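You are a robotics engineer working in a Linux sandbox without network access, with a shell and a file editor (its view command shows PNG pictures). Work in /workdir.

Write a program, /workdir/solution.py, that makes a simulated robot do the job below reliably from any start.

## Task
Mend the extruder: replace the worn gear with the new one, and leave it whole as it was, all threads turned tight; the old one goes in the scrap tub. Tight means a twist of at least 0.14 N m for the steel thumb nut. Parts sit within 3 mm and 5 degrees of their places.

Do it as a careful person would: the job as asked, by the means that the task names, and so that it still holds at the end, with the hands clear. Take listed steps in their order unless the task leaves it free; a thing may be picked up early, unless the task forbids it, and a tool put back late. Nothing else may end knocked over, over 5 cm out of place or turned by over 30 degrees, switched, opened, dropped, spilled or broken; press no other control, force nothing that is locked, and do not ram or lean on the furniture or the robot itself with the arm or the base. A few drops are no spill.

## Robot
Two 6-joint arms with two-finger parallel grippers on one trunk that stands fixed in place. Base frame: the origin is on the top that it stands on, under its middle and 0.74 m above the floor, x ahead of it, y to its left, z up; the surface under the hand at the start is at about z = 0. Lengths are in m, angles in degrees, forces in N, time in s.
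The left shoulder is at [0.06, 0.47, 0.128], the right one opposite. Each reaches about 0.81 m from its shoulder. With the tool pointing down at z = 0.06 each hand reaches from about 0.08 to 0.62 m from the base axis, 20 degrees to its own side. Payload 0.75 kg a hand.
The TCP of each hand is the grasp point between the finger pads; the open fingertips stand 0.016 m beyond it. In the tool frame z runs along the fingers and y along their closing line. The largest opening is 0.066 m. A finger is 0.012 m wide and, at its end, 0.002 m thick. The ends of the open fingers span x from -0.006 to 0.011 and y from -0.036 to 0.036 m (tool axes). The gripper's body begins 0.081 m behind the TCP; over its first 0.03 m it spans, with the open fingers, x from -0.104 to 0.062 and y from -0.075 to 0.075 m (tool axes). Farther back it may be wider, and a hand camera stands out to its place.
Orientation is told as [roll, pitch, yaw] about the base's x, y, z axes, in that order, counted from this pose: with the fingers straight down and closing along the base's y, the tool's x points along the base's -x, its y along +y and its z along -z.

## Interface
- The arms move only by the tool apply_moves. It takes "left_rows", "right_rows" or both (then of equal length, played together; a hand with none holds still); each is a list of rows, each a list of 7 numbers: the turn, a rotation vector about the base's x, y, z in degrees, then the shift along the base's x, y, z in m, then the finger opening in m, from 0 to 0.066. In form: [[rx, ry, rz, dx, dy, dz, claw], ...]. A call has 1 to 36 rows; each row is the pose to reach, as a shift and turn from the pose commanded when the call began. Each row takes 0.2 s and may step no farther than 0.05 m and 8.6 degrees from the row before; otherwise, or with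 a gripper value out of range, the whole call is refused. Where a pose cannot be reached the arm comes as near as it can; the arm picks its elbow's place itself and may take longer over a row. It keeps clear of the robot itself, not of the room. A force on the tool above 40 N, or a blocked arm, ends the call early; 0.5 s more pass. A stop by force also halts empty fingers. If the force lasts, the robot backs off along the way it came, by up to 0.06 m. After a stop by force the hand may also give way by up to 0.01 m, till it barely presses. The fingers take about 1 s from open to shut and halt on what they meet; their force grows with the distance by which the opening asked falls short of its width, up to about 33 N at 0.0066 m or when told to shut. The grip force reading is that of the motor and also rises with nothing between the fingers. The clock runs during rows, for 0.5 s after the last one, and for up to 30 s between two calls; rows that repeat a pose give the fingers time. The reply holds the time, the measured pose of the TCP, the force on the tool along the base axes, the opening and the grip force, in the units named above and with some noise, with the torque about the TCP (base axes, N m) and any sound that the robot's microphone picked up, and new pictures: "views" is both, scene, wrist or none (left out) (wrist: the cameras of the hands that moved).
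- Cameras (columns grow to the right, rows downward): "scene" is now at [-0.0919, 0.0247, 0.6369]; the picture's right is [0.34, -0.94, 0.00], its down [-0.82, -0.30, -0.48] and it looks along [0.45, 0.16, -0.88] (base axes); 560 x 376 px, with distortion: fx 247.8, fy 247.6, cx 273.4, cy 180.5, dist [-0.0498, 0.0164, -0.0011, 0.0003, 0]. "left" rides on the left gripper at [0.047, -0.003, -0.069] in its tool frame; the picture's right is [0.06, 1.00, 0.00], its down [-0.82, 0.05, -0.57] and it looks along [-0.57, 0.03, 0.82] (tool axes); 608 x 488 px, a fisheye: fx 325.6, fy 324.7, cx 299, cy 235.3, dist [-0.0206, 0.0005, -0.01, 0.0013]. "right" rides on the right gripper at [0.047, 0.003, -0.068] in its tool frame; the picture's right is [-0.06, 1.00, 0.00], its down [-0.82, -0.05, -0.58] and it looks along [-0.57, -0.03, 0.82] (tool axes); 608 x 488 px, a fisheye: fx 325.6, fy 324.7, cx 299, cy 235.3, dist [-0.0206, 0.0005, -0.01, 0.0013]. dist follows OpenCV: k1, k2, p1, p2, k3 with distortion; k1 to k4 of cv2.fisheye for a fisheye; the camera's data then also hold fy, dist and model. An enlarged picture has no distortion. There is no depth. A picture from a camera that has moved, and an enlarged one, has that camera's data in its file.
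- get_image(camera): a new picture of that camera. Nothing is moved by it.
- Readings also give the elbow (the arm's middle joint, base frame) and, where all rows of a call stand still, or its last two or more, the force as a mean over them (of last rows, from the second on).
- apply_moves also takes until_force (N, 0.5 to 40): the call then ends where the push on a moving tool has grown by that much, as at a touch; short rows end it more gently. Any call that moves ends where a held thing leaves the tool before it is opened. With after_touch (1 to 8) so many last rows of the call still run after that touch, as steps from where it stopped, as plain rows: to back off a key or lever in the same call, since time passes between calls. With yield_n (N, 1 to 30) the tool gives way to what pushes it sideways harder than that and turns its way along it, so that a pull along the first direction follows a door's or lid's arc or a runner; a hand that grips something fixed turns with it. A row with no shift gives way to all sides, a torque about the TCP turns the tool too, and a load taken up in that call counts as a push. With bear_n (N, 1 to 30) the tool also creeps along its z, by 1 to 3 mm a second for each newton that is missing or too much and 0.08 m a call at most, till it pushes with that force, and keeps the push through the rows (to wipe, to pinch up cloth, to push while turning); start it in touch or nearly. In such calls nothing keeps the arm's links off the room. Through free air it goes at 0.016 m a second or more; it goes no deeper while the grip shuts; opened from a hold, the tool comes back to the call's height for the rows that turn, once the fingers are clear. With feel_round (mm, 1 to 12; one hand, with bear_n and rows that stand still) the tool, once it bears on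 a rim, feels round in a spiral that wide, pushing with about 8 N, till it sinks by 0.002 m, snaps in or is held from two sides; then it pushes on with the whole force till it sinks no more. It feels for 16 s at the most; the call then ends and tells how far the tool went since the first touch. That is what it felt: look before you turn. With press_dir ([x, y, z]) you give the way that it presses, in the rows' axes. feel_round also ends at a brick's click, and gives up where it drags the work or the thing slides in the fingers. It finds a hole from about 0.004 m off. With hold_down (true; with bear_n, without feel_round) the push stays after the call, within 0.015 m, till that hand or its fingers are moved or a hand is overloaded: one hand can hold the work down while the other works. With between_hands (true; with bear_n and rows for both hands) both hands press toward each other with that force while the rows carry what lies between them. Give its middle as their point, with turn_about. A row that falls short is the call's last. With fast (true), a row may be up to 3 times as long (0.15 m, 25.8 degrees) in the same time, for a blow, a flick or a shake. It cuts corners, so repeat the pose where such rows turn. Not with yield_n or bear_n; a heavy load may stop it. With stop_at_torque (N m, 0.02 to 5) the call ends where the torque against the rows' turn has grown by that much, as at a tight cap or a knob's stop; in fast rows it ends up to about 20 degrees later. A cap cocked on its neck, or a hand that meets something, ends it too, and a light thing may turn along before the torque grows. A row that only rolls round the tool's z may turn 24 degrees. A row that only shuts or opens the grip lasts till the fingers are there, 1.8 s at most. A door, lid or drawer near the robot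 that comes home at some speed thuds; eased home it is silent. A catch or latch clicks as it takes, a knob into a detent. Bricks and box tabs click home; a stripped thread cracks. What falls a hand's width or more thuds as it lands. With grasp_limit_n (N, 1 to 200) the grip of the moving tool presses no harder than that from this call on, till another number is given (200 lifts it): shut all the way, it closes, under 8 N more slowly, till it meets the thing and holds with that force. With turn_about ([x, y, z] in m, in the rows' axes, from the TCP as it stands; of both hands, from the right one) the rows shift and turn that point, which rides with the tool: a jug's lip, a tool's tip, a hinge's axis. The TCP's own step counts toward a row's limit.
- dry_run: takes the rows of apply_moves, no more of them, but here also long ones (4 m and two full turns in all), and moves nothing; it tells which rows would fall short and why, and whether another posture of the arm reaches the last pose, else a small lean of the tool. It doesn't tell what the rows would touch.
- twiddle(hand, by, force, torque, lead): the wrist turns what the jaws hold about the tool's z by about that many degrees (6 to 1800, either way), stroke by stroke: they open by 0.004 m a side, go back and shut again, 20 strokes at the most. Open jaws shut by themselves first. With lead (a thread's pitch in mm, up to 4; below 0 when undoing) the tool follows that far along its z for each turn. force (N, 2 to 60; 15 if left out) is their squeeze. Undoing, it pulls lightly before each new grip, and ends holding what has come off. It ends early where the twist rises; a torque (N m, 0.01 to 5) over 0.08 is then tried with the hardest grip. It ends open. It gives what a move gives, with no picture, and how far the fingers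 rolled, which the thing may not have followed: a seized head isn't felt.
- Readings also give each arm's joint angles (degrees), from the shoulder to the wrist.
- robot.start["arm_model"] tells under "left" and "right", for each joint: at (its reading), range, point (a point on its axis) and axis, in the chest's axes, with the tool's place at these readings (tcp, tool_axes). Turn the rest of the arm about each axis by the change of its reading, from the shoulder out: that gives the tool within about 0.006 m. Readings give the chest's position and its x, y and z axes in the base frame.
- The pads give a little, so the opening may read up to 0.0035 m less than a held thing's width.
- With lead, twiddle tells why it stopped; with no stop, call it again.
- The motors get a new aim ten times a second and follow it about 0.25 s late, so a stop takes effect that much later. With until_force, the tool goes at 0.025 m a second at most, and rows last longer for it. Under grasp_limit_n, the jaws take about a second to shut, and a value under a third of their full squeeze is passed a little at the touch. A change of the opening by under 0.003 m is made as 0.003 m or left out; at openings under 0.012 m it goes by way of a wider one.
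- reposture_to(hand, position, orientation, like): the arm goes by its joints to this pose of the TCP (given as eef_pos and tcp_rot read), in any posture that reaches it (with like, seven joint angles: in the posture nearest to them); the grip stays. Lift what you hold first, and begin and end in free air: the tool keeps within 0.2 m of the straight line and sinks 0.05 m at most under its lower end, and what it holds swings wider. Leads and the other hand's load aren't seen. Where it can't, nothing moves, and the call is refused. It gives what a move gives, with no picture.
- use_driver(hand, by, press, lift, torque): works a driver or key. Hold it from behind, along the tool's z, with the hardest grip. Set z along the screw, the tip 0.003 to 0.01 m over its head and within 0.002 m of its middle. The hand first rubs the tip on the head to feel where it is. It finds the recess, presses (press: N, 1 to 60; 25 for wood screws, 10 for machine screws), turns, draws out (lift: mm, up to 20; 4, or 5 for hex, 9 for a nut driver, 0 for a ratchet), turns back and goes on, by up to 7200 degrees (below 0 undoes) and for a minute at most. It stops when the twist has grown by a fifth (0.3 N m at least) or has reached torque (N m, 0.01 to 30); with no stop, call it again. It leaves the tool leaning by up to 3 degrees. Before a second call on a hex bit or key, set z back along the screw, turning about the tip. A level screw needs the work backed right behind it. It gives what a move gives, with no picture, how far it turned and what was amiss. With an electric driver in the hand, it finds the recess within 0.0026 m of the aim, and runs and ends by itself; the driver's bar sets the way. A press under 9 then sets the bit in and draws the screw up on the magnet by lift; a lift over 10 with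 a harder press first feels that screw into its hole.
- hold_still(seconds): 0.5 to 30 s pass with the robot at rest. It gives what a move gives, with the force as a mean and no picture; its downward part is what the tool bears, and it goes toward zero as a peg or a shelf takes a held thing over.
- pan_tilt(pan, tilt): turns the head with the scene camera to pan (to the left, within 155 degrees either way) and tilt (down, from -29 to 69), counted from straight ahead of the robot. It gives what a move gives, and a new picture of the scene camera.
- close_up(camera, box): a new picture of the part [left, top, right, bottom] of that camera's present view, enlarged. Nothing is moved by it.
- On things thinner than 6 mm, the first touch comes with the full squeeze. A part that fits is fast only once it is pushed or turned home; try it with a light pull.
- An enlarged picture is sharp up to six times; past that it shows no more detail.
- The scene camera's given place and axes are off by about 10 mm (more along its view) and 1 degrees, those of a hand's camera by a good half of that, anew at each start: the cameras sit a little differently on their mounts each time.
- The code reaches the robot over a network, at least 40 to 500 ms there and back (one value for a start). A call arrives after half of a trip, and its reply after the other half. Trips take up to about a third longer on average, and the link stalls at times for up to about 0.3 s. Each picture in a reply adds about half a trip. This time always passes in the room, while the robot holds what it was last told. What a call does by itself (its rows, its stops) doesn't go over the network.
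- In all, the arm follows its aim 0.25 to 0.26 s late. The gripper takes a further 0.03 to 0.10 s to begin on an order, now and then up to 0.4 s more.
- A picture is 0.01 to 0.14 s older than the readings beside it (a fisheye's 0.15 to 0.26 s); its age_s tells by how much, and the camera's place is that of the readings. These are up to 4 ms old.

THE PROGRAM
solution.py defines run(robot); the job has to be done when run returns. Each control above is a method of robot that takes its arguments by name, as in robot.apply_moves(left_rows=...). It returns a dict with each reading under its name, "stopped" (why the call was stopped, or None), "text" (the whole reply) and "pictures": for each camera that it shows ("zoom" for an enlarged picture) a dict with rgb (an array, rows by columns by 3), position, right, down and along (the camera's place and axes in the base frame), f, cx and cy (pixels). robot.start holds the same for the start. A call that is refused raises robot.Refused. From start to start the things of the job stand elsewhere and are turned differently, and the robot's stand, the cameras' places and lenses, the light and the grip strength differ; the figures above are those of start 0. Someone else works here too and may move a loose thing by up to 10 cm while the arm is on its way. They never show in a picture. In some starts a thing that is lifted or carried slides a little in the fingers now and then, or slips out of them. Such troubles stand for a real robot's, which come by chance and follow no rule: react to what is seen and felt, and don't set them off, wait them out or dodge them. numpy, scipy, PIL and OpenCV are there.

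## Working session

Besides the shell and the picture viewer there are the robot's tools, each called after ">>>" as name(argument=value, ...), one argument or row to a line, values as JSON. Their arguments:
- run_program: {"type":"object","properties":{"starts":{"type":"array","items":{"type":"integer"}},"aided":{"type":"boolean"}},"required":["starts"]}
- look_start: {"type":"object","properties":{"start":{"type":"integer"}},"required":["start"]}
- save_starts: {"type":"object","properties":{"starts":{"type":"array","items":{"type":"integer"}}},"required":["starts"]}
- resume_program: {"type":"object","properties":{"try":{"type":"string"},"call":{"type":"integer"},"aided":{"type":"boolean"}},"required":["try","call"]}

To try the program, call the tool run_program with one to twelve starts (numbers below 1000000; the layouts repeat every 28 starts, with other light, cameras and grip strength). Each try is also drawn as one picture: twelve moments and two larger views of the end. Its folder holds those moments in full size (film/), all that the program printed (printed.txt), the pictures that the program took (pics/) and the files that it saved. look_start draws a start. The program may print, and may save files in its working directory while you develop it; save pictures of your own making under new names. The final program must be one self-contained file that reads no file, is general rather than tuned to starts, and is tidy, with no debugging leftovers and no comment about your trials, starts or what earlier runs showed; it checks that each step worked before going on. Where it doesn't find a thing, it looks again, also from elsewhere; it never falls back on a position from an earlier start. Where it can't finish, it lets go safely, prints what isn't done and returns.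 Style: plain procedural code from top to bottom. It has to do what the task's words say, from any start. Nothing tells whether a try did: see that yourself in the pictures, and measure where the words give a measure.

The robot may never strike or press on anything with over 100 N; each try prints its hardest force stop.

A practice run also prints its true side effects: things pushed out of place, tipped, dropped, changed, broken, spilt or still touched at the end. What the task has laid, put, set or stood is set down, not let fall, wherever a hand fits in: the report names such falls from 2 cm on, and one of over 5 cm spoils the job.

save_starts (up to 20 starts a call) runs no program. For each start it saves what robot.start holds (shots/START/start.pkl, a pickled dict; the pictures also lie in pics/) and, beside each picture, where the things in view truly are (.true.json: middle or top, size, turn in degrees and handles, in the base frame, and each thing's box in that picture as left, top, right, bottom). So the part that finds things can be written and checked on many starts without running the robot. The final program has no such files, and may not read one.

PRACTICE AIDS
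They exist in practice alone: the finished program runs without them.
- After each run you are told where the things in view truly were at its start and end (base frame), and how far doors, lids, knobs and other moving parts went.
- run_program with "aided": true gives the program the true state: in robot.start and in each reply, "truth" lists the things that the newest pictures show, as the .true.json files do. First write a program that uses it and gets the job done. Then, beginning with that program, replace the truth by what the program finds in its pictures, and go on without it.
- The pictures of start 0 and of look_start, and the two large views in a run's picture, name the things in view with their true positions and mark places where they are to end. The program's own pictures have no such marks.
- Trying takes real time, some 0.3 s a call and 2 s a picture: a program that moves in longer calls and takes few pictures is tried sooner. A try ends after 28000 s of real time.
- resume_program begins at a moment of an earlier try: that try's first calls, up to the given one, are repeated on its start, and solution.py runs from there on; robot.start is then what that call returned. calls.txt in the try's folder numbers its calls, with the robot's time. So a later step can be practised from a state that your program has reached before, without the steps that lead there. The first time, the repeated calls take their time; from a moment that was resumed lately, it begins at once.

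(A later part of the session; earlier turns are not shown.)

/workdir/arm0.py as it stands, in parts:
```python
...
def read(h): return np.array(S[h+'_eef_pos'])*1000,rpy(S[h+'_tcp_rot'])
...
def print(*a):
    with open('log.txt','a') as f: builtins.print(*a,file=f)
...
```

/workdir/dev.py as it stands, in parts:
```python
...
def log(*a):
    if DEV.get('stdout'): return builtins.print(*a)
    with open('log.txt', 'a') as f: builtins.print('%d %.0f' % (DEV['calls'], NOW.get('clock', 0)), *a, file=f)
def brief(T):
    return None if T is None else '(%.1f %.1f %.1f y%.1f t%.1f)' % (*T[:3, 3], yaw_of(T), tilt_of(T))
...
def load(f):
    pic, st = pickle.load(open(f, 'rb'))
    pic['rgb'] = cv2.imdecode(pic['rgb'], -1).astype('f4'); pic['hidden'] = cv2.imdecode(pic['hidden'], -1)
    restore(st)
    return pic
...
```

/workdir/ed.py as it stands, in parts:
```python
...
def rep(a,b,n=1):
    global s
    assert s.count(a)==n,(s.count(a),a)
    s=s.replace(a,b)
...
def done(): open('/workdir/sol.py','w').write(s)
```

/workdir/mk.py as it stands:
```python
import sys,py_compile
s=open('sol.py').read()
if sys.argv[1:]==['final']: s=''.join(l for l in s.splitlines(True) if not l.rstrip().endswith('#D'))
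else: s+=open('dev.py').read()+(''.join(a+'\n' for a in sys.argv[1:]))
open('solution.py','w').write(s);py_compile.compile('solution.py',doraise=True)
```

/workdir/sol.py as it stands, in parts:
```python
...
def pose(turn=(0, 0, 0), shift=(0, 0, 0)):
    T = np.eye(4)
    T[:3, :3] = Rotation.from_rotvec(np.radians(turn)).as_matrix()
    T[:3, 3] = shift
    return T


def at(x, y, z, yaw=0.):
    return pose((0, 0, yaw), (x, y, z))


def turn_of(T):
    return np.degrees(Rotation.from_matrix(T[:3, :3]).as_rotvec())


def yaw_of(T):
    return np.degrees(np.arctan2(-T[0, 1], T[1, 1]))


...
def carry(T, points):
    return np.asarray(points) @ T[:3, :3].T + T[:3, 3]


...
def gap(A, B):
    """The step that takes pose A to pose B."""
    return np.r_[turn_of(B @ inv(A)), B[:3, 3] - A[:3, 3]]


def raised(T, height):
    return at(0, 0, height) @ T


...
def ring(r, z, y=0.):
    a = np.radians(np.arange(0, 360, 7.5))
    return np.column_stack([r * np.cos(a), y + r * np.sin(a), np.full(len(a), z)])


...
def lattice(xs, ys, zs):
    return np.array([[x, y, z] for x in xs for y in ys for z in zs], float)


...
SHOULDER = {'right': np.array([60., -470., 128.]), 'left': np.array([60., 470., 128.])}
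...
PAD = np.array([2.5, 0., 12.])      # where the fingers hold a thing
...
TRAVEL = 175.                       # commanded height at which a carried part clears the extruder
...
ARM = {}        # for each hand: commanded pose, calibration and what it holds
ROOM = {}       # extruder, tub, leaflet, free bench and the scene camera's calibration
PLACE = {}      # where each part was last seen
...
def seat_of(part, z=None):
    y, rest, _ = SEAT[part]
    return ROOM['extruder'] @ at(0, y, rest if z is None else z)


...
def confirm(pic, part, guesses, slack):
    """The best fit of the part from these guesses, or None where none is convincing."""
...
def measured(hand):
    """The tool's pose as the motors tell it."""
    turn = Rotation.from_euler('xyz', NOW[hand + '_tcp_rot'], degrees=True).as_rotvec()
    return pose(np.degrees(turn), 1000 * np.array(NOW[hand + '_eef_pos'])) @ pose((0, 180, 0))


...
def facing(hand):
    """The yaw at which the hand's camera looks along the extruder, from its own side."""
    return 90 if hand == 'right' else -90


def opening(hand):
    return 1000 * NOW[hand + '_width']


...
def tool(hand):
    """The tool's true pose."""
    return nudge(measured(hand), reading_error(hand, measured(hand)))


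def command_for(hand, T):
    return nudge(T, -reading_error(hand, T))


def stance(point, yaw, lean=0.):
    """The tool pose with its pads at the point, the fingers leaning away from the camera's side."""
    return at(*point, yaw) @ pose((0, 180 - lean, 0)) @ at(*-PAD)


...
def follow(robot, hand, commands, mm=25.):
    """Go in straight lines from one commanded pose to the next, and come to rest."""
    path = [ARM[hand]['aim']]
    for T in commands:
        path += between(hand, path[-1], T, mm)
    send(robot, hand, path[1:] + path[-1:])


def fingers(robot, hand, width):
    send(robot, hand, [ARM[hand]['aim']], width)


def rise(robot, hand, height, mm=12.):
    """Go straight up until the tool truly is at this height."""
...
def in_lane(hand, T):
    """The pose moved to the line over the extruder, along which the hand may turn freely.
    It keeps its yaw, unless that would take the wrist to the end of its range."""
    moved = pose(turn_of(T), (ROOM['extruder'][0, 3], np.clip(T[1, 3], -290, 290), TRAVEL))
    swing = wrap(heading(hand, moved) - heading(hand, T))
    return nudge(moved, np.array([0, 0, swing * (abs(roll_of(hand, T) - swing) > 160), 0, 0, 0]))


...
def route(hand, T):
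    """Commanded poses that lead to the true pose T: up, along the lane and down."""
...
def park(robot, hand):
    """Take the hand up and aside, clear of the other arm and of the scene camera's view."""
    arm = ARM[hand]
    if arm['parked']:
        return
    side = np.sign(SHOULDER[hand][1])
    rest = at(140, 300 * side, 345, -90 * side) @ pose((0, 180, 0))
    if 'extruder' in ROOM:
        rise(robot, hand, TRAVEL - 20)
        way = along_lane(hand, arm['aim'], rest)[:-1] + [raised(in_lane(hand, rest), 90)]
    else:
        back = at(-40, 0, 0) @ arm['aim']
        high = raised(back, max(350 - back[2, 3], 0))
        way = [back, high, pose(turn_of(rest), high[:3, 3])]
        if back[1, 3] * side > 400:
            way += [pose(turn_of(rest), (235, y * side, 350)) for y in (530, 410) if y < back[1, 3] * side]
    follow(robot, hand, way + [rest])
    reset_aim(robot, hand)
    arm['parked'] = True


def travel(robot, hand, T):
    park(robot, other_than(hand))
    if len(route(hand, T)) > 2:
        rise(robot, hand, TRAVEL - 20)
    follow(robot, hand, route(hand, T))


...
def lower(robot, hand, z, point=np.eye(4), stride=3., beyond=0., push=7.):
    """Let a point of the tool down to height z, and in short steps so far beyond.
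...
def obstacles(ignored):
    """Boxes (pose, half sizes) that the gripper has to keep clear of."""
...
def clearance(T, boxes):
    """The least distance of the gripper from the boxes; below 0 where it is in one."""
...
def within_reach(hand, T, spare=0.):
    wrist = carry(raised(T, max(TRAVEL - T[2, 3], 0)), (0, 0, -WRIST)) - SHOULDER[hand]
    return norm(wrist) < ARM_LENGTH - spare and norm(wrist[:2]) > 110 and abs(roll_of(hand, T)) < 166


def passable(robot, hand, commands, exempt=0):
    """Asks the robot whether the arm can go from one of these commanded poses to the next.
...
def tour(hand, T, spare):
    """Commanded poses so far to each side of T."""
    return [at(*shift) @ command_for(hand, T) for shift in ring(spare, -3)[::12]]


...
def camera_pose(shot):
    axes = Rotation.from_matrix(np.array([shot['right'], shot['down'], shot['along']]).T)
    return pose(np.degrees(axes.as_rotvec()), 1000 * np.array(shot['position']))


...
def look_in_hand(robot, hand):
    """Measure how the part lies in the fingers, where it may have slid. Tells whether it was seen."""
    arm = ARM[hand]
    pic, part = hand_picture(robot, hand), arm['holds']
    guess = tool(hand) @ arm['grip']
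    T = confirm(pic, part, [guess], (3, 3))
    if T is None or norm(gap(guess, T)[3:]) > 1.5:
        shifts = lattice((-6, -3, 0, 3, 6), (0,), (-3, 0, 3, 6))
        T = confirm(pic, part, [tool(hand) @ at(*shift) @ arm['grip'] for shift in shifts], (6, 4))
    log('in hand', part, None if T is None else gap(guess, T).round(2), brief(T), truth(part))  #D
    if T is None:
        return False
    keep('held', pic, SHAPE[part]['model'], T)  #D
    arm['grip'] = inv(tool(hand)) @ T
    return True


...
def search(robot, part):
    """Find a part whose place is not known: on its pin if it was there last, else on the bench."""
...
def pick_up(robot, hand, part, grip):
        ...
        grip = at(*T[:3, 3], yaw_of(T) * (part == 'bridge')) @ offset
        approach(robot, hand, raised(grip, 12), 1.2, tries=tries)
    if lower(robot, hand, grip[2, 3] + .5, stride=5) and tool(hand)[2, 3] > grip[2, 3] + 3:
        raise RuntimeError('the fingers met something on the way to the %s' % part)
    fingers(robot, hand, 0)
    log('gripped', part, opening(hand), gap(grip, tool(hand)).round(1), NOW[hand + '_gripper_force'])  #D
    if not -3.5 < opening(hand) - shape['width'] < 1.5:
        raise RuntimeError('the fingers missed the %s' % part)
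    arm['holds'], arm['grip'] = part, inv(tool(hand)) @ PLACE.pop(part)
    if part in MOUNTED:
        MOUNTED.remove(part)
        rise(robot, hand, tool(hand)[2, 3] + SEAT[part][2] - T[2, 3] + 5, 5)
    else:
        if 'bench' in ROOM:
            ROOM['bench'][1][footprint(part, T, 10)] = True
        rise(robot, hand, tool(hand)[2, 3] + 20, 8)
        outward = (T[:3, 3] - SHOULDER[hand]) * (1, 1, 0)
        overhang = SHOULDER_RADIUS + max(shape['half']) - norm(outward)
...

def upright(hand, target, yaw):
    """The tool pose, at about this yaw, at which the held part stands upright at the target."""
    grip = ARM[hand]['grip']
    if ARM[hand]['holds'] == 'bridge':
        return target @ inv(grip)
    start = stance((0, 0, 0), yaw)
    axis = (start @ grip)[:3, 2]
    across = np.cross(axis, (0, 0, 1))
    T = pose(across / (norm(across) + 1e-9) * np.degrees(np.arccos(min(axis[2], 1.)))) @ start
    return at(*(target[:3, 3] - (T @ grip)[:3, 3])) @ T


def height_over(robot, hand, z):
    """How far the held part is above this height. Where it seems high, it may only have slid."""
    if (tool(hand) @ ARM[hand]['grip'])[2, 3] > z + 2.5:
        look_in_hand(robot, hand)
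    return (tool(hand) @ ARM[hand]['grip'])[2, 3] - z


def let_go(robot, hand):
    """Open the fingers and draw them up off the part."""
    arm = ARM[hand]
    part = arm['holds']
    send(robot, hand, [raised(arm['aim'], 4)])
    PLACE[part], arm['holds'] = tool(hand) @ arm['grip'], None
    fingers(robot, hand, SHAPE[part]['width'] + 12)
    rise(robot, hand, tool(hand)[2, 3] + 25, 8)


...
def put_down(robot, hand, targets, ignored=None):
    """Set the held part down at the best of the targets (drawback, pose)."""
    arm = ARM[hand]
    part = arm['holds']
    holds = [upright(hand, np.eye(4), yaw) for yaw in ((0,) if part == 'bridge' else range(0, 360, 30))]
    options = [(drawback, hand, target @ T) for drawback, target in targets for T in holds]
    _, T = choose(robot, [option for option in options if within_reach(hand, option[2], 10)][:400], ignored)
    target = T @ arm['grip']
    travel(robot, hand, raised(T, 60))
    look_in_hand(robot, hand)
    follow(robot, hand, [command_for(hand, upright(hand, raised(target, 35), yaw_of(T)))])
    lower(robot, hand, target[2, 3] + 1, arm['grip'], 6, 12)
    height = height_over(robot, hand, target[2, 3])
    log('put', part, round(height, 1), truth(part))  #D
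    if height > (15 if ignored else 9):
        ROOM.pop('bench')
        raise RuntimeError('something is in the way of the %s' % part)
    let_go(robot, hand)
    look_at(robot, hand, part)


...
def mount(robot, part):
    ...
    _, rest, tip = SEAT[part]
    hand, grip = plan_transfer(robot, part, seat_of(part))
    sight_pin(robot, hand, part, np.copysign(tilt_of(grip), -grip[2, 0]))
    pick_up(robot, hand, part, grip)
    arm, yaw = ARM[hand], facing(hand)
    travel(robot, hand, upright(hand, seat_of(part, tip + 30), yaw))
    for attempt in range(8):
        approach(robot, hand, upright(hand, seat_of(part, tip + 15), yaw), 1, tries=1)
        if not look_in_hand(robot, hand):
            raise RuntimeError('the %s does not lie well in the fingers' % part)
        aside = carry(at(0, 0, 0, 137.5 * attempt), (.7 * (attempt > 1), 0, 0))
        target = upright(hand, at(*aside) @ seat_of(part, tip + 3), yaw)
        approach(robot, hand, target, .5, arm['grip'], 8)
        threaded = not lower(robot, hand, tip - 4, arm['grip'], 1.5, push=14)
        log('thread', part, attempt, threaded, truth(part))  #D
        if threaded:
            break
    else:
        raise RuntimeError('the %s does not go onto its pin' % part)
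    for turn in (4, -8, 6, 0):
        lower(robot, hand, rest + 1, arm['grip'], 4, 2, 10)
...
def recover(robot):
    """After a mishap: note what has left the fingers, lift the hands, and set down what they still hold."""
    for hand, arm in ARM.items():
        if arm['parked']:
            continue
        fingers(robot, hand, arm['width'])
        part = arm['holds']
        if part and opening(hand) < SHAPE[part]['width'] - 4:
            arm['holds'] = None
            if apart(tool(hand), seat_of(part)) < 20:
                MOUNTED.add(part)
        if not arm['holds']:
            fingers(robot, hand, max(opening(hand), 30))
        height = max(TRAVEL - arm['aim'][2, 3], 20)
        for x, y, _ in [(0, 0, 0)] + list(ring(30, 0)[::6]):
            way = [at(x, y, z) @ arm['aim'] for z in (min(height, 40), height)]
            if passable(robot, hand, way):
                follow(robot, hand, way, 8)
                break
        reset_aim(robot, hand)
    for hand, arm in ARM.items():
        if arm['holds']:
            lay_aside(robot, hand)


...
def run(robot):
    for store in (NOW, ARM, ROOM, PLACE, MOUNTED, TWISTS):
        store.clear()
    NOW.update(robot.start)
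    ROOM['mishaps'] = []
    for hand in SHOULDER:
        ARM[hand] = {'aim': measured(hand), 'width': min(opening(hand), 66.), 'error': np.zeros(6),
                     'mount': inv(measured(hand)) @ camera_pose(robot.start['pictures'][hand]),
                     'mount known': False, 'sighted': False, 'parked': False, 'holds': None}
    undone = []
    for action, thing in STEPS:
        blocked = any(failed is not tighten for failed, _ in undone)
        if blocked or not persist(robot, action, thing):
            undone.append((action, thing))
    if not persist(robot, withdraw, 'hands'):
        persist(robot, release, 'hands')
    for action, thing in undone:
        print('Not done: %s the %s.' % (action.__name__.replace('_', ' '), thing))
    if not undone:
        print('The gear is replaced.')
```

```bash
cd /workdir && cat > tmp/piv.py <<'E'
import glob,re
for d in sorted(glob.glob('runs/04[0-9]_*')+glob.glob('runs/05*')):
    try: L=open(d+'/log.txt').read().split('\n')
    except: continue
    out=[]
    for i,l in enumerate(L):
        if ' gripped bridge' in l:
            m=re.search(r'\[(.*)\] (\S+)',l); g=list(map(float,m.group(1).split()))
            ch=[x for x in L[:i] if ' choose ' in x][-1]
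            hs=[]
            for x in L[i+1:]:
                if ' gripped ' in x or 'STAGE' in x: break
                if 'in hand bridge' in x:
                    mm=re.search(r'\[(.*?)\]',x)
                    tt=re.findall(r' t(\d+)\)',x.split('T(')[-1])
                    hs.append((round(float(mm.group(1).split()[0]),1) if mm else None, tt[0] if tt else ''))
            out.append('%s dy %.1f dz %.1f %s %s'%(m.group(2),g[4],g[5],re.search(r't\d+\.\d',ch).group(0),hs[:3]))
    print(d[5:],' | '.join(out))
E
python3 tmp/piv.py
```

```text
040_start150 33.2 dy -0.1 dz -0.3 t0.0 [(-0.5, '1')]
040_start151 32.4 dy -1.2 dz -1.0 t0.0 [(0.2, '1'), (1.2, '1')] | 33.2 dy -1.0 dz -1.2 t6.0 [(0.1, '1'), (0.1, '1')]
040_start152 32.7 dy 0.1 dz -2.5 t0.0 [(-0.0, '0')] | 32.6 dy 0.4 dz 0.5 t0.0 [(0.1, '1')]
040_start153 25.0 dy 0.7 dz 0.4 t0.0 [(0.3, '0')] | 19.7 dy -0.3 dz -1.2 t0.0 [] | 24.8 dy -1.1 dz -1.2 t0.0 [(0.4, '0')]
040_start154 33.0 dy -1.0 dz -0.7 t0.0 [(0.1, '0'), (0.1, '0')]
040_start156 32.9 dy -1.1 dz -0.3 t0.0 [(0.1, '0')]
040_start157 33.3 dy 0.3 dz 0.0 t0.0 [(0.1, '0')] | 33.2 dy -0.7 dz -0.2 t0.0 [(0.1, '0')]
040_start158 33.0 dy -1.2 dz -1.3 t0.0 [(0.4, '0')] | 33.0 dy -1.6 dz -1.6 t0.0 [(-0.1, '0')]
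040_start159 31.1 dy -0.1 dz -0.6 t0.0 [(0.1, '0')] | 30.5 dy -1.2 dz -0.6 t0.0 [] | 31.1 dy -0.1 dz 0.4 t0.0 [(18.1, '18'), (0.4, '1'), (0.3, '1')] | 31.0 dy 0.6 dz 0.0 t0.0 [(0.1, '1')]
041_start156 
042_start156 33.4 dy 0.6 dz 0.4 t22.0 [] | 32.7 dy 0.4 dz -0.4 t17.0 []
043_start156 33.6 dy 1.4 dz -0.6 t22.0 [(None, '22')] | 33.2 dy -0.2 dz -0.8 t0.0 [(0.0, '1')] | 32.6 dy -0.0 dz 0.4 t40.0 [(0.2, '1')] | 32.8 dy -0.2 dz 0.4 t0.0 [(-0.1, '1')]
044_start156 33.5 dy 0.8 dz 0.1 t22.0 [(None, '23')] | 33.3 dy -0.9 dz -0.7 t0.0 [(-0.1, '1')]
045_start159 
046_start151 
047_start160 33.1 dy -0.8 dz 0.0 t0.0 [(0.2, '0')] | 32.8 dy 0.4 dz -0.9 t0.0 [(0.0, '1')]
047_start161 33.4 dy -0.7 dz 0.6 t0.0 [(0.3, '0')] | 32.5 dy -1.2 dz -1.3 t0.0 [(-0.2, '1')]
047_start162 33.2 dy 0.4 dz -0.3 t0.0 [(-0.5, '1')] | 32.8 dy 0.4 dz -0.6 t0.0 [(-0.8, '2')]
047_start163 22.0 dy -1.1 dz -1.6 t0.0 [(0.2, '0')] | 22.1 dy 0.2 dz 0.0 t0.0 [(-0.1, '0')]
047_start164 33.3 dy -0.6 dz -1.1 t0.0 [(0.2, '1')] | 33.2 dy -0.1 dz -0.4 t0.0 [(0.2, '0')]
047_start165 32.4 dy -0.6 dz -1.3 t0.0 [(0.2, '0')] | 32.5 dy 0.3 dz -0.3 t0.0 [(0.1, '0')]
047_start166 25.9 dy -0.2 dz -0.1 t0.0 [(0.2, '1')] | 26.1 dy -0.0 dz -1.0 t0.0 [(0.0, '1')]
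047_start167 30.9 dy -0.9 dz 0.2 t0.0 [(0.4, '0')] | 30.6 dy 0.1 dz 0.1 t0.0 [(0.2, '0')]
047_start168 30.3 dy 0.4 dz -0.5 t0.0 [(0.3, '0')] | 30.2 dy -0.2 dz -1.3 t0.0 [(-0.0, '1')]
047_start169 31.6 dy -1.0 dz -1.1 t0.0 [(-6.9, '7')] | 31.5 dy 0.0 dz -0.6 t0.0 [(12.4, '12')]
047_start170 26.9 dy 0.6 dz -0.9 t0.0 [(0.2, '0')] | 26.8 dy -1.1 dz -1.8 t0.0 [(0.2, '0')]
047_start171 23.0 dy -0.7 dz -0.8 t0.0 [(0.2, '0')] | 23.0 dy 0.8 dz 0.6 t0.0 [(0.1, '0')]
048_start168 
050_start182 
051_start182 33.4 dy -0.3 dz -0.0 t0.0 [(0.1, '1')] | 33.2 dy -0.8 dz -0.6 t0.0 [(0.0, '1')]
051_start184 28.4 dy 0.3 dz -1.0 t0.0 [(0.1, '0')] | 29.1 dy -1.0 dz 0.5 t0.0 [(0.5, '0')]
051_start185 23.6 dy 0.6 dz -0.5 t0.0 [(0.2, '0')] | 22.5 dy -0.1 dz -0.3 t6.0 [(-0.0, '1')]
051_start186 25.9 dy -0.4 dz -0.4 t0.0 [(0.5, '0')] | 26.4 dy -0.5 dz -1.3 t0.0 [(0.2, '0')]
051_start187 32.7 dy -0.7 dz -0.1 t0.0 [(0.4, '0')] | 32.7 dy -0.1 dz -0.9 t0.0 [(0.4, '0')]
051_start188 20.7 dy -1.0 dz -0.5 t0.0 [(-20.7, '22'), (-19.4, '21'), (37.3, '36')]
051_start189 31.9 dy -0.7 dz -1.0 t0.0 [(0.2, '0')] | 31.4 dy -1.1 dz -0.8 t12.0 [(0.1, '1')]
051_start190 30.1 dy 0.2 dz -2.2 t0.0 [(0.3, '1')] | 29.9 dy -0.8 dz -1.7 t0.0 [(-0.7, '2')]
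051_start191 33.3 dy 0.2 dz 0.5 t0.0 [(0.3, '0')] | 33.0 dy 0.8 dz 0.7 t0.0 [(0.1, '0')]
051_start192 24.2 dy -0.9 dz -0.3 t0.0 [(0.2, '1')] | 24.1 dy -1.0 dz -1.2 t0.0 [(0.1, '1')]
051_start193 30.8 dy -0.2 dz 0.5 t0.0 [(0.2, '0')] | 30.7 dy -0.6 dz -0.9 t0.0 [(-0.1, '0')]
051_start194 33.2 dy -1.0 dz -0.8 t0.0 [(-0.6, '1')] | 32.8 dy -1.4 dz 0.2 t0.0 [(13.5, '13')]
```

```bash
cd /workdir && cp sol.py sol_051.py && cat ed.py && cat > tmp/e.py <<'E'
exec(open('/workdir/ed.py').read())
rep('''        rise(robot, hand, TRAVEL - 20)
    follow(robot, hand, route(hand, T))
''','''        rise(robot, hand, TRAVEL - 20)
    follow(robot, hand, route(hand, T))
    ARM[hand]['arrival'] = ARM[hand]['aim']
''')
rep('''        shifts = lattice((-6, -3, 0, 3, 6), (0,), (-3, 0, 3, 6))
        T = confirm(pic, part, [tool(hand) @ at(*shift) @ arm['grip'] for shift in shifts], (6, 4))
''','''        slides = [at(*shift) for shift in lattice((-6, -3, 0, 3, 6), (0,), (-3, 0, 3, 6))]
        slides += [at(*PAD) @ pose((0, angle, 0)) @ at(*-PAD) for angle in (-36, -24, -12, 12, 24, 36)]
        T = confirm(pic, part, [tool(hand) @ slide @ arm['grip'] for slide in slides], (6, 4))
''')
rep('''    arm['holds'], arm['grip'] = part, inv(tool(hand)) @ PLACE.pop(part)
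''','''    arm['holds'] = part
    arm['grip'] = arm['first grip'] = inv(tool(hand)) @ PLACE.pop(part)
''')
rep('''def upright(hand, target, yaw):
    """The tool pose, at about this yaw, at which the held part stands upright at the target."""
    grip = ARM[hand]['grip']
''','''def upright(hand, target, yaw, which='grip'):
    """The tool pose, at about this yaw, at which the held part stands upright at the target."""
    grip = ARM[hand][which]
''')
rep('''def height_over(robot, hand, z):
''','''def may_lean(robot, hand, T, ignored=None):
    """Whether the hand has room to lean over to T, to make up for a part that has turned in the fingers."""
    if norm(gap(tool(hand), T)[:3]) < 6:
        return True
    return (within_reach(hand, T) and clearance(T, obstacles(ignored)) > 0
            and passable(robot, hand, tour(hand, T, 4)))


def height_over(robot, hand, z):
''')
rep('''    PLACE[part], arm['holds'] = tool(hand) @ arm['grip'], None
''','''    T = tool(hand) @ arm['grip']
    PLACE[part], arm['holds'] = at(*T[:3, 3], yaw_of(T)), None
''')
rep('''    """Set the held part down at the best of the targets (drawback, pose)."""
    arm = ARM[hand]
    part = arm['holds']
    holds = [upright(hand, np.eye(4), yaw) for yaw in ((0,) if part == 'bridge' else range(0, 360, 30))]
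''','''    """Set the held part down at the best of the targets (drawback, pose). If it has turned in the
    fingers and the hand cannot hold it level, it levels itself as it comes to rest."""
    arm = ARM[hand]
    part = arm['holds']
    yaws = (0,) if part == 'bridge' else range(0, 360, 30)
    holds = [upright(hand, np.eye(4), yaw, 'first grip') for yaw in yaws]
''')
rep('''    target = T @ arm['grip']
    travel(robot, hand, raised(T, 60))
    look_in_hand(robot, hand)
    follow(robot, hand, [command_for(hand, upright(hand, raised(target, 35), yaw_of(T)))])
''','''    target = T @ arm['first grip']
    travel(robot, hand, raised(T, 60))
    look_in_hand(robot, hand)
    level = upright(hand, target, yaw_of(T))
    if may_lean(robot, hand, level, ignored):
        T = level
    else: log('  no lean', brief(level))  #D
    follow(robot, hand, [command_for(hand, raised(T, 35))])
''')
rep('''        if not look_in_hand(robot, hand):
            raise RuntimeError('the %s does not lie well in the fingers' % part)
        aside = carry(at(0, 0, 0, 137.5 * attempt), (.7 * (attempt > 1), 0, 0))
        target = upright(hand, at(*aside) @ seat_of(part, tip + 3), yaw)
''','''        seen = look_in_hand(robot, hand)
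        aside = carry(at(0, 0, 0, 137.5 * attempt), (.7 * (attempt > 1), 0, 0))
        target = upright(hand, at(*aside) @ seat_of(part, tip + 3), yaw)
        if not seen or not may_lean(robot, hand, target):
            raise RuntimeError('the %s does not lie well in the fingers' % part)
''')
rep('''        height = max(TRAVEL - arm['aim'][2, 3], 20)
        for x, y, _ in [(0, 0, 0)] + list(ring(30, 0)[::6]):
            way = [at(x, y, z) @ arm['aim'] for z in (min(height, 40), height)]
''','''        here = arm['aim']
        height = max(TRAVEL - here[2, 3], 20)
        sideways = [at(*shift) @ here for shift in ring(30, 0)[::6]]
        for start in [here, pose(turn_of(arm['arrival']), here[:3, 3])] + sideways:
            way = [raised(start, z) for z in (min(height, 40), height)]
''')
rep('''    for hand, arm in ARM.items():
        park(robot, hand)
        if arm['holds']:
            follow(robot, hand, [in_lane(hand, arm['aim'])])
            lower(robot, hand, 0, arm['grip'], 6, 12)
            let_go(robot, hand)
            park(robot, hand)
''','''    for hand, arm in ARM.items():
        if arm['holds']:
            aside = stance((ROOM['extruder'][0, 3], .6 * SHOULDER[hand][1], TRAVEL - 12), facing(hand))
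            if passable(robot, hand, route(hand, aside)):
                travel(robot, hand, aside)
            lower(robot, hand, 0, arm['grip'], 6, 12)
            let_go(robot, hand)
    for hand in ARM:
        park(robot, hand)
''')
rep('''        ARM[hand] = {'aim': measured(hand), 'width': min(opening(hand), 66.), 'error': np.zeros(6),
                     'mount': inv(measured(hand)) @ camera_pose(robot.start['pictures'][hand]),
''','''        ARM[hand] = {'aim': measured(hand), 'arrival': measured(hand), 'width': min(opening(hand), 66.),
                     'mount': inv(measured(hand)) @ camera_pose(robot.start['pictures'][hand]),
                     'error': np.zeros(6),
''')
done()
E
python3 tmp/e.py; cat tmp/v.py; ls runs/051_start188 | head -30; ls runs/047_start169/*.pkl | wc -l
```

```text
s=open('/workdir/sol.py').read()
def rep(a,b,n=1):
    global s
    assert s.count(a)==n,(s.count(a),a)
    s=s.replace(a,b)
def cut(a,b,new):
    global s
    i=s.index(a); j=s.index(b,i) if b else len(s)
    s=s[:i]+new+s[j:]
def done(): open('/workdir/sol.py','w').write(s)
import sys
exec(open('/workdir/sol.py').read()+open('/workdir/dev.py').read())
DEV['stdout']=True; DEV['save']=False
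calls.txt
film
film.png
k0006_scene.pkl
k0007_extruder.jpg
k0007_scene.pkl
k0008_scene.pkl
k0009_map.jpg
k0009_scene.pkl
k0010_scene.pkl
k0013_bearings.jpg
k0013_right.pkl
k0016_bearings.jpg
k0016_part.jpg
k0016_right.pkl
k0087_bearings.jpg
k0087_part.jpg
k0087_right.pkl
k0091_bearings.jpg
k0091_part.jpg
k0091_right.pkl
k0093_bearings.jpg
k0093_part.jpg
k0093_right.pkl
k0104_held.jpg
k0104_right.pkl
k0116_part.jpg
k0116_right.pkl
k0120_bearings.jpg
k0120_part.jpg
91
```

```bash
cd /workdir && cat > tmp/t.py <<'E'
exec(open('/workdir/tmp/v.py').read())
import glob,os
log=lambda *a:None
for d in sorted(glob.glob('runs/04[07]_*')+glob.glob('runs/051*')):
    for l in open(d+'/log.txt'):
        if ' in hand ' not in l: continue
        m=re.search(r'\[(.*?)\]',l)
        old=np.array(list(map(float,m.group(1).split()))) if m else None
        if old is not None and norm(old[3:])<1.2: continue
        n=int(l.split()[0])
        f=[x for x in glob.glob(d+'/k%04d_*.pkl'%n) if 'scene' not in x]
        if not f: continue
        hand=f[0].split('_')[-1][:-4]
        pic=load(f[0]); hand_picture=lambda r,h:pic
        g=tool(hand)@ARM[hand]['grip']
        ok=look_in_hand(None,hand)
        new=gap(g,tool(hand)@ARM[hand]['grip']) if ok else None
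        if (old is None)!=(new is None) or (old is not None and norm(old-new)>.5):
            print(d,n,ARM[hand]['holds'],old,None if new is None else new.round(2), l.split(') T')[-1][:60].strip())
print('done')
E
time python3 tmp/t.py; python3 mk.py "def main(robot):
    st=pickle.load(open('/workdir/runs/051_start188/s0220.pkl','rb')); restore(st); NOW.update(robot.start)
    for a in ARM.values(): a['arrival']=a['aim']
    for action, part in STEPS[st['step']:9]: persist(robot, action, part)"
```

```text
runs/040_start153 510 right nut [-0.93 -0.66  0.66  1.85 -0.67  0.75] [-0.1  -0.64  0.48  1.86 -0.15  0.15] (-39 -207 6 y-121.0 t0) (98 -175 131 y-142.0 t1)
runs/051_start193 348 new gear [ 0.93  0.03 -0.31  1.4   0.65  0.21] [ 0.62 -0.19  0.53  1.51  0.45  0.27] (98 -78 122 y136.0 t0)
done
real	0m18.130s
user	0m17.974s
sys	0m0.148s
```

```bash
cd /workdir && grep -n "" runs/051_start190/log.txt | grep -v "  fit" | awk -F: '{split($2,a," "); if (a[1]>=495 && a[1]<=560) print}' | cut -c1-200 | head -70
```

```text
470:497 642   approach [ 0.37  0.06 -0.15 -0.82  0.62 -0.63]
471:498 642 bearings right 278 0.76 change [-0.03 -0.06 -0.02 -0.28 -0.2   0.44]
473:502 648 look bridge (40.0 -221.1 0.3 y0.2 t0.3) T(37 -214 5 y-89.0 t0)
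474:503 651   approach [ 0.24  0.21 -0.33 -0.84  1.21 -1.5 ]
476:504 651 look bridge (40.3 -221.0 0.0 y0.0 t0.5) T(37 -214 5 y-89.0 t0)
477:505 655   approach [ 0.22  0.31  0.01 -0.95  0.71 -1.36]
478:506 656   lower [  41.1 -219.8   28. ] [0.3 1.5 0.5] [-0.8, 0.5, 4.7]
479:507 657   lower [  40.8 -218.2   26.7] [ 0.6 -0.1 -3.2] [0.5, -6.4, 21.9]
480:507 657 TROUBLE mount bridge the fingers met something on the way to the bridge T(19 -279 7 y-88.0 t2)
481:513 664 choose right (40.2 -218.5 19.0 y90.0 t0.0) roll -4 cost -8.9 8
482:516 671   approach [ 0.71  0.23 -0.32 -0.44  1.32  0.43]
483:517 671 bearings right 285 0.77 change [-0.    0.02  0.   -0.02  0.1  -0.03]
488:521 679 look bridge None T(19 -283 5 y-89.0 t0)
489:521 679 TROUBLE mount bridge the bridge is not where it was T(19 -283 5 y-89.0 t0)
490:530 689 tub (97.0 239.0 30.0 y-0.0 t0.0) T(95 250 4 y-90.0 tNone) (95 250 15 y-90.0 t0)
491:530 689 leaflet (265.4 -81.5 0.0 y-1.1 t0.0) 215 T(258 -73 142 y-91.0 t0)
493:531 689 search seek_from_head bridge (22.5 -290.5 -0.0 y1.2 t0.3) T(19 -283 5 y-89.0 t0)
494:532 689 choose right (22.4 -288.0 19.0 y91.2 t0.0) roll -10 cost -14.8 8
495:535 699   approach [ 0.73 -0.08 -0.42 -0.82  1.01  0.15]
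496:536 699 bearings right 281 0.76 change [ 0.13 -0.04 -0.    0.18  0.07 -0.05]
498:540 706 look bridge (22.0 -289.9 -0.1 y0.5 t0.7) T(19 -283 5 y-89.0 t0)
499:541 709   approach [ 0.24  0.11 -0.32 -1.06  0.69 -3.18]
501:542 709 look bridge (22.1 -289.7 -0.3 y0.3 t0.5) T(19 -283 5 y-89.0 t0)
502:543 713   approach [ 0.44  0.21 -0.29 -1.47  0.46 -2.1 ]
503:544 716   approach [ 0.22  0.19  0.2  -0.27  0.36 -1.  ]
504:545 716   lower [  22.1 -287.4   26. ] [-0.4  1.1  0.1] [1.0, 0.2, 5.3]
505:546 718   lower [  22.  -287.2   20.9] [-0.3  0.9  0.2] [1.2, 1.2, 4.8]
506:547 718   lower [  22.1 -287.1   19.9] [-0.4  0.8 -0.3] [-1.1, 0.0, 4.1]
507:548 720   lower [  22.1 -287.5   18. ] [-0.4  1.2  0.1] [0.3, 0.7, 4.9]
508:549 720 gripped bridge 23.099999999999998 [-0.3 -0.3 -0.2 -0.1 -0.8 -1.7] 29.9
509:553 732   approach [ 0.73 -0.04 -0.25 -1.15  0.87  0.31]
531:554 732 in hand bridge [-0.72  0.2  -0.47 -0.05  0.02 -2.18] (100.1 -28.6 119.5 y-0.4 t1.5) T(96 -21 124 y-90.0 t2)
532:555 736   approach [ 0.76 -0.04 -0.21 -1.08  2.13  0.78]
533:556 739   approach [ 0.55  0.06 -0.02  0.1  -0.74  0.09]
534:557 742   approach [ 0.75 -0.04 -0.01 -0.77  0.33 -0.12]
535:558 745   approach [ 0.84  0.05  0.29 -0.09 -0.44 -0.32]
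536:559 746   lower [ 99.3 -27.5 107.8] [-0.6  1.6  4. ] [-0.3, 1.3, 3.7]
537:560 747   lower [ 99.3 -27.1 107.5] [-0.6  1.2  2.8] [1.1, -0.1, 4.0]
```

>>> resume_program(
  try="051_start188",
  call=220,
  aided=true,
)

```text
start 188: the program ran to its end; ended at 699 s after 249 calls; force stops 0; side effects: none; picture: runs/052_start188/film.png
truly, at the start (base frame, m): new gear middle [-0.002, -0.179, 0.014], turned 29.0 degrees; gear bridge middle [0.095, -0.12, 0.09], turned -90.0 degrees; steel thumb nut middle [0.095, -0.066, 0.101], turned -90.0 degrees; steel thumb nut middle [0.095, -0.174, 0.101], turned -90.0 degrees; worn gear middle [0.095, -0.128, 0.062], turned -90.0 degrees; scrap tub top [0.095, 0.15, 0.004], turned -90.0 degrees; leaflet middle [0.268, -0.114, 0.142], turned -91.0 degrees; gear holder middle [0.105, -0.31, 0.009], turned -90.0 degrees
truly, at the end (base frame, m): new gear middle [0.095, -0.128, 0.062], turned -20.0 degrees; gear bearing middle [0.095, -0.128, 0.08], turned -100.0 degrees; gear bridge middle [0.095, -0.119, 0.09], turned -90.0 degrees; steel thumb nut middle [0.078, -0.252, 0.006], turned 52.0 degrees; steel thumb nut middle [0.003, -0.277, 0.006], turned -128.0 degrees; worn gear middle [0.096, 0.148, 0.018], turned -89.0 degrees; scrap tub top [0.095, 0.15, 0.004], turned -90.0 degrees; leaflet middle [0.272, -0.114, 0.142], turned -90.0 degrees; gear holder middle [0.104, -0.31, 0.009], turned -91.0 degrees; scrap tub middle [0.095, 0.15, 0.015], turned -90.0 degrees
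```

```bash
cd /workdir && grep -v "  fit" runs/052_start188/log.txt | grep -E "STAGE|TROUBLE|in hand|put |no lean|choose|TEXT|seat|thread|look" | cut -c1-200 | head -70; grep -v "  fit" runs/052_start188/log.txt | sed -n 20,45p | cut -c1-200
```

```text
220 329 ==== STAGE take_off bridge real 342
221 329 choose right (75.6 -113.9 104.0 y89.5 t0.0) roll 2 cost -15.0 8
225 340 look bridge (75.6 -116.5 85.3 y-0.5 t0.1) T(95 -120 90 y-90.0 t0)
227 344 look bridge (75.6 -116.7 85.1 y-0.5 t0.2) T(95 -120 90 y-90.0 t0)
240 355 choose right (140.2 -338.1 18.6 y90.2 t0.5) roll 31 cost 3.2 8
243 362 in hand bridge [-20.87   0.63   0.28   0.15  -2.47  -0.65] (139.9 -342.7 60.5 y1.0 t21.0) T(156 -341 64 y-89.0 t22)
243 362   no lean (139.8 -342.8 19.5 y89.7 t20.3)
251 371 put bridge 2.0 T(157 -338 8 y-90.0 t2)
255 375 look bridge (139.6 -340.1 1.1 y-0.5 t0.6) T(156 -340 5 y-90.0 t0)
255 375 ==== STAGE take_off bearing real 394
256 375 choose right (75.6 -121.6 94.5 y90.0 t0.0) roll 3 cost -14.8 8
260 383 look bearing (75.5 -123.9 76.3 y-0.5 t0.1) T(95 -128 80 y-90.0 t0)
262 386 look bearing (75.5 -124.1 76.7 y-0.5 t0.0) T(95 -128 80 y-90.0 t0)
270 397 choose right (10.0 -238.4 17.2 y90.0 t0.2) roll -12 cost -42.2 8
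273 403 in hand bearing [-0.06 -0.    0.16  0.05 -0.1   0.18] (10.0 -239.8 60.4 y-0.6 t0.2) T(30 -244 63 y-91.0 t0)
281 412 put bearing 0.9 T(31 -244 4 y-91.0 t0)
285 416 look bearing (11.0 -240.0 0.5 y-0.7 t0.1) T(31 -244 4 y-91.0 t0)
285 416 ==== STAGE scrap worn gear real 438
291 423 choose left (75.6 -123.0 85.3 y-90.0 t17.0) roll -2 cost -7.7 8
297 435 look worn gear (75.7 -123.4 49.2 y-0.6 t0.1) T(95 -128 62 y-90.0 t0)
299 438 look worn gear (75.7 -122.7 49.6 y-0.5 t0.4) T(95 -128 62 y-90.0 t0)
311 461 choose left (76.2 153.5 40.1 y-90.0 t16.6) roll -4 cost -14.9 8
314 466 in hand worn gear [-0.52  0.05  0.73 -0.32 -0.48  0.15] (75.7 152.8 62.0 y0.0 t0.2) T(96 148 75 y-89.0 t1)
325 478 put worn gear 0.7 T(97 146 18 y-90.0 t0)
329 482 look worn gear (76.4 151.2 3.1 y0.1 t0.9) T(96 148 18 y-89.0 t0)
334 489 ==== STAGE mount new gear real 511
335 489 choose right (-23.9 -172.9 35.7 y140.0 t0.0) roll 34 cost -14.3 8
343 507 look new gear (-23.7 -174.4 0.1 y0.5 t0.2) T(-2 -179 14 y29.0 t0)
345 510 look new gear (-24.1 -174.6 0.5 y0.6 t0.2) T(-2 -179 14 y29.0 t0)
356 530 in hand new gear [ 0.12 -0.21  0.82 -0.18 -0.1   0.13] (76.8 -125.9 109.0 y-48.5 t0.2) T(96 -129 122 y-20.0 t0)
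366 552 thread new gear 0 True T(95 -127 103 y-19.0 t1)
379 565 seat new gear 0.7 T(95 -128 62 y-20.0 t1)
383 569 look new gear (75.8 -124.1 48.5 y-48.5 t0.1) T(95 -128 62 y-20.0 t0)
383 569 ==== STAGE mount bearing real 599
384 569 choose right (10.6 -237.5 19.0 y100.0 t0.0) roll -2 cost -15.0 8
392 583 look bearing (10.5 -240.0 -0.2 y-0.7 t0.2) T(31 -244 4 y-91.0 t0)
394 586 look bearing (10.1 -240.4 0.7 y-0.8 t0.4) T(31 -244 4 y-91.0 t0)
405 607 in hand bearing [ 0.11  0.17 -0.75  0.25 -0.06  0.43] (76.1 -124.4 108.9 y-10.9 t0.4) T(96 -128 112 y-100.0 t0)
414 622 thread bearing 0 True T(95 -127 90 y-100.0 t2)
419 627 seat bearing 0.2 T(95 -127 80 y-100.0 t1)
423 631 look bearing (75.7 -123.9 76.5 y-11.4 t0.0) T(95 -128 80 y-100.0 t0)
423 631 ==== STAGE mount bridge real 663
426 631 choose right (139.7 -337.7 20.1 y89.5 t0.0) roll 31 cost 8.1 8
434 644 look bridge (138.9 -340.1 2.3 y-0.4 t0.4) T(156 -340 5 y-90.0 t0)
436 647 look bridge (138.5 -339.7 2.4 y-0.1 t0.4) T(156 -340 5 y-90.0 t0)
449 672 in hand bridge [12.64 -1.69 -0.49 -0.46  1.55  0.51] (75.1 -115.5 124.6 y-0.6 t12.2) T(95 -120 128 y-90.0 t13)
458 688 thread bridge 0 True T(95 -120 107 y-90.0 t1)
465 695 seat bridge 0.3 T(95 -119 90 y-90.0 t1)
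469 699 look bridge (75.6 -116.2 85.3 y-0.6 t0.1) T(95 -119 90 y-90.0 t0)
243 362 in hand bridge [-20.87   0.63   0.28   0.15  -2.47  -0.65] (139.9 -342.7 60.5 y1.0 t21.0) T(156 -341 64 y-89.0 t22)
243 362   no lean (139.8 -342.8 19.5 y89.7 t20.3)
245 365   lower [ 142.1 -341.5   30.9] [-1.7 -1.  -2.6] [3.6, 0.5, 8.8]
246 366   lower [ 142.5 -340.5   25.4] [-2.1 -1.8 -3.1] [1.4, 0.5, 12.2]
247 367   lower [ 143.  -340.2   19.1] [-2.6 -2.1 -2.8] [0.4, 1.7, 12.0]
248 368   lower [ 141.4 -341.9   11.1] [-1.1 -0.5 -0.8] [0.3, 1.6, 7.1]
249 369   lower [ 140.3 -342.5    5.5] [-0.1  0.  -1.2] [0.7, 0.2, 7.7]
250 370   lower [ 139.5 -340.6    3.3] [ 0.7 -1.8 -2.6] [-8.0, -4.8, 18.9]
251 371   lower [ 139.4 -339.7    2. ] [ 0.9 -2.6 -3.2] [-8.7, -4.1, 20.4]
251 371 put bridge 2.0 T(157 -338 8 y-90.0 t2)
255 375 look bridge (139.6 -340.1 1.1 y-0.5 t0.6) T(156 -340 5 y-90.0 t0)
255 375 ==== STAGE take_off bearing real 394
256 375 choose right (75.6 -121.6 94.5 y90.0 t0.0) roll 3 cost -14.8 8
260 383 bearings right 289 0.76 change [-0.43 -0.11  0.1  -0.43  0.31  0.42]
260 383 look bearing (75.5 -123.9 76.3 y-0.5 t0.1) T(95 -128 80 y-90.0 t0)
261 386   approach [ 0.35 -0.05 -0.33 -0.83  0.88 -1.36]
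262 386 bearings right 254 0.8 change [-0.03 -0.08 -0.12  0.21  0.23 -0.03]
262 386 look bearing (75.5 -124.1 76.7 y-0.5 t0.0) T(95 -128 80 y-90.0 t0)
263 389   approach [ 0.21  0.   -0.31  0.27  1.02 -0.91]
264 390   lower [  75.1 -122.3  102.8] [1.6 0.9 1.9] [0.0, 1.5, 4.9]
265 391   lower [  76.2 -122.3   97.6] [0.5 0.9 2.1] [0.7, 1.5, 5.1]
266 392   lower [  76.2 -121.9   96.4] [0.5 0.5 1.8] [-1.1, 1.6, 5.5]
267 393   lower [  76.1 -122.8   94.8] [0.6 1.4 1.9] [0.3, 2.4, 4.2]
268 394 gripped bearing 14.6 [-0.1  0.1  0.2  0.  -0.9 -1.3] 20.9
270 397 choose right (10.0 -238.4 17.2 y90.0 t0.2) roll -12 cost -42.2 8
273 403 in hand bearing [-0.06 -0.    0.16  0.05 -0.1   0.18] (10.0 -239.8 60.4 y-0.6 t0.2) T(30 -244 63 y-91.0 t0)
```

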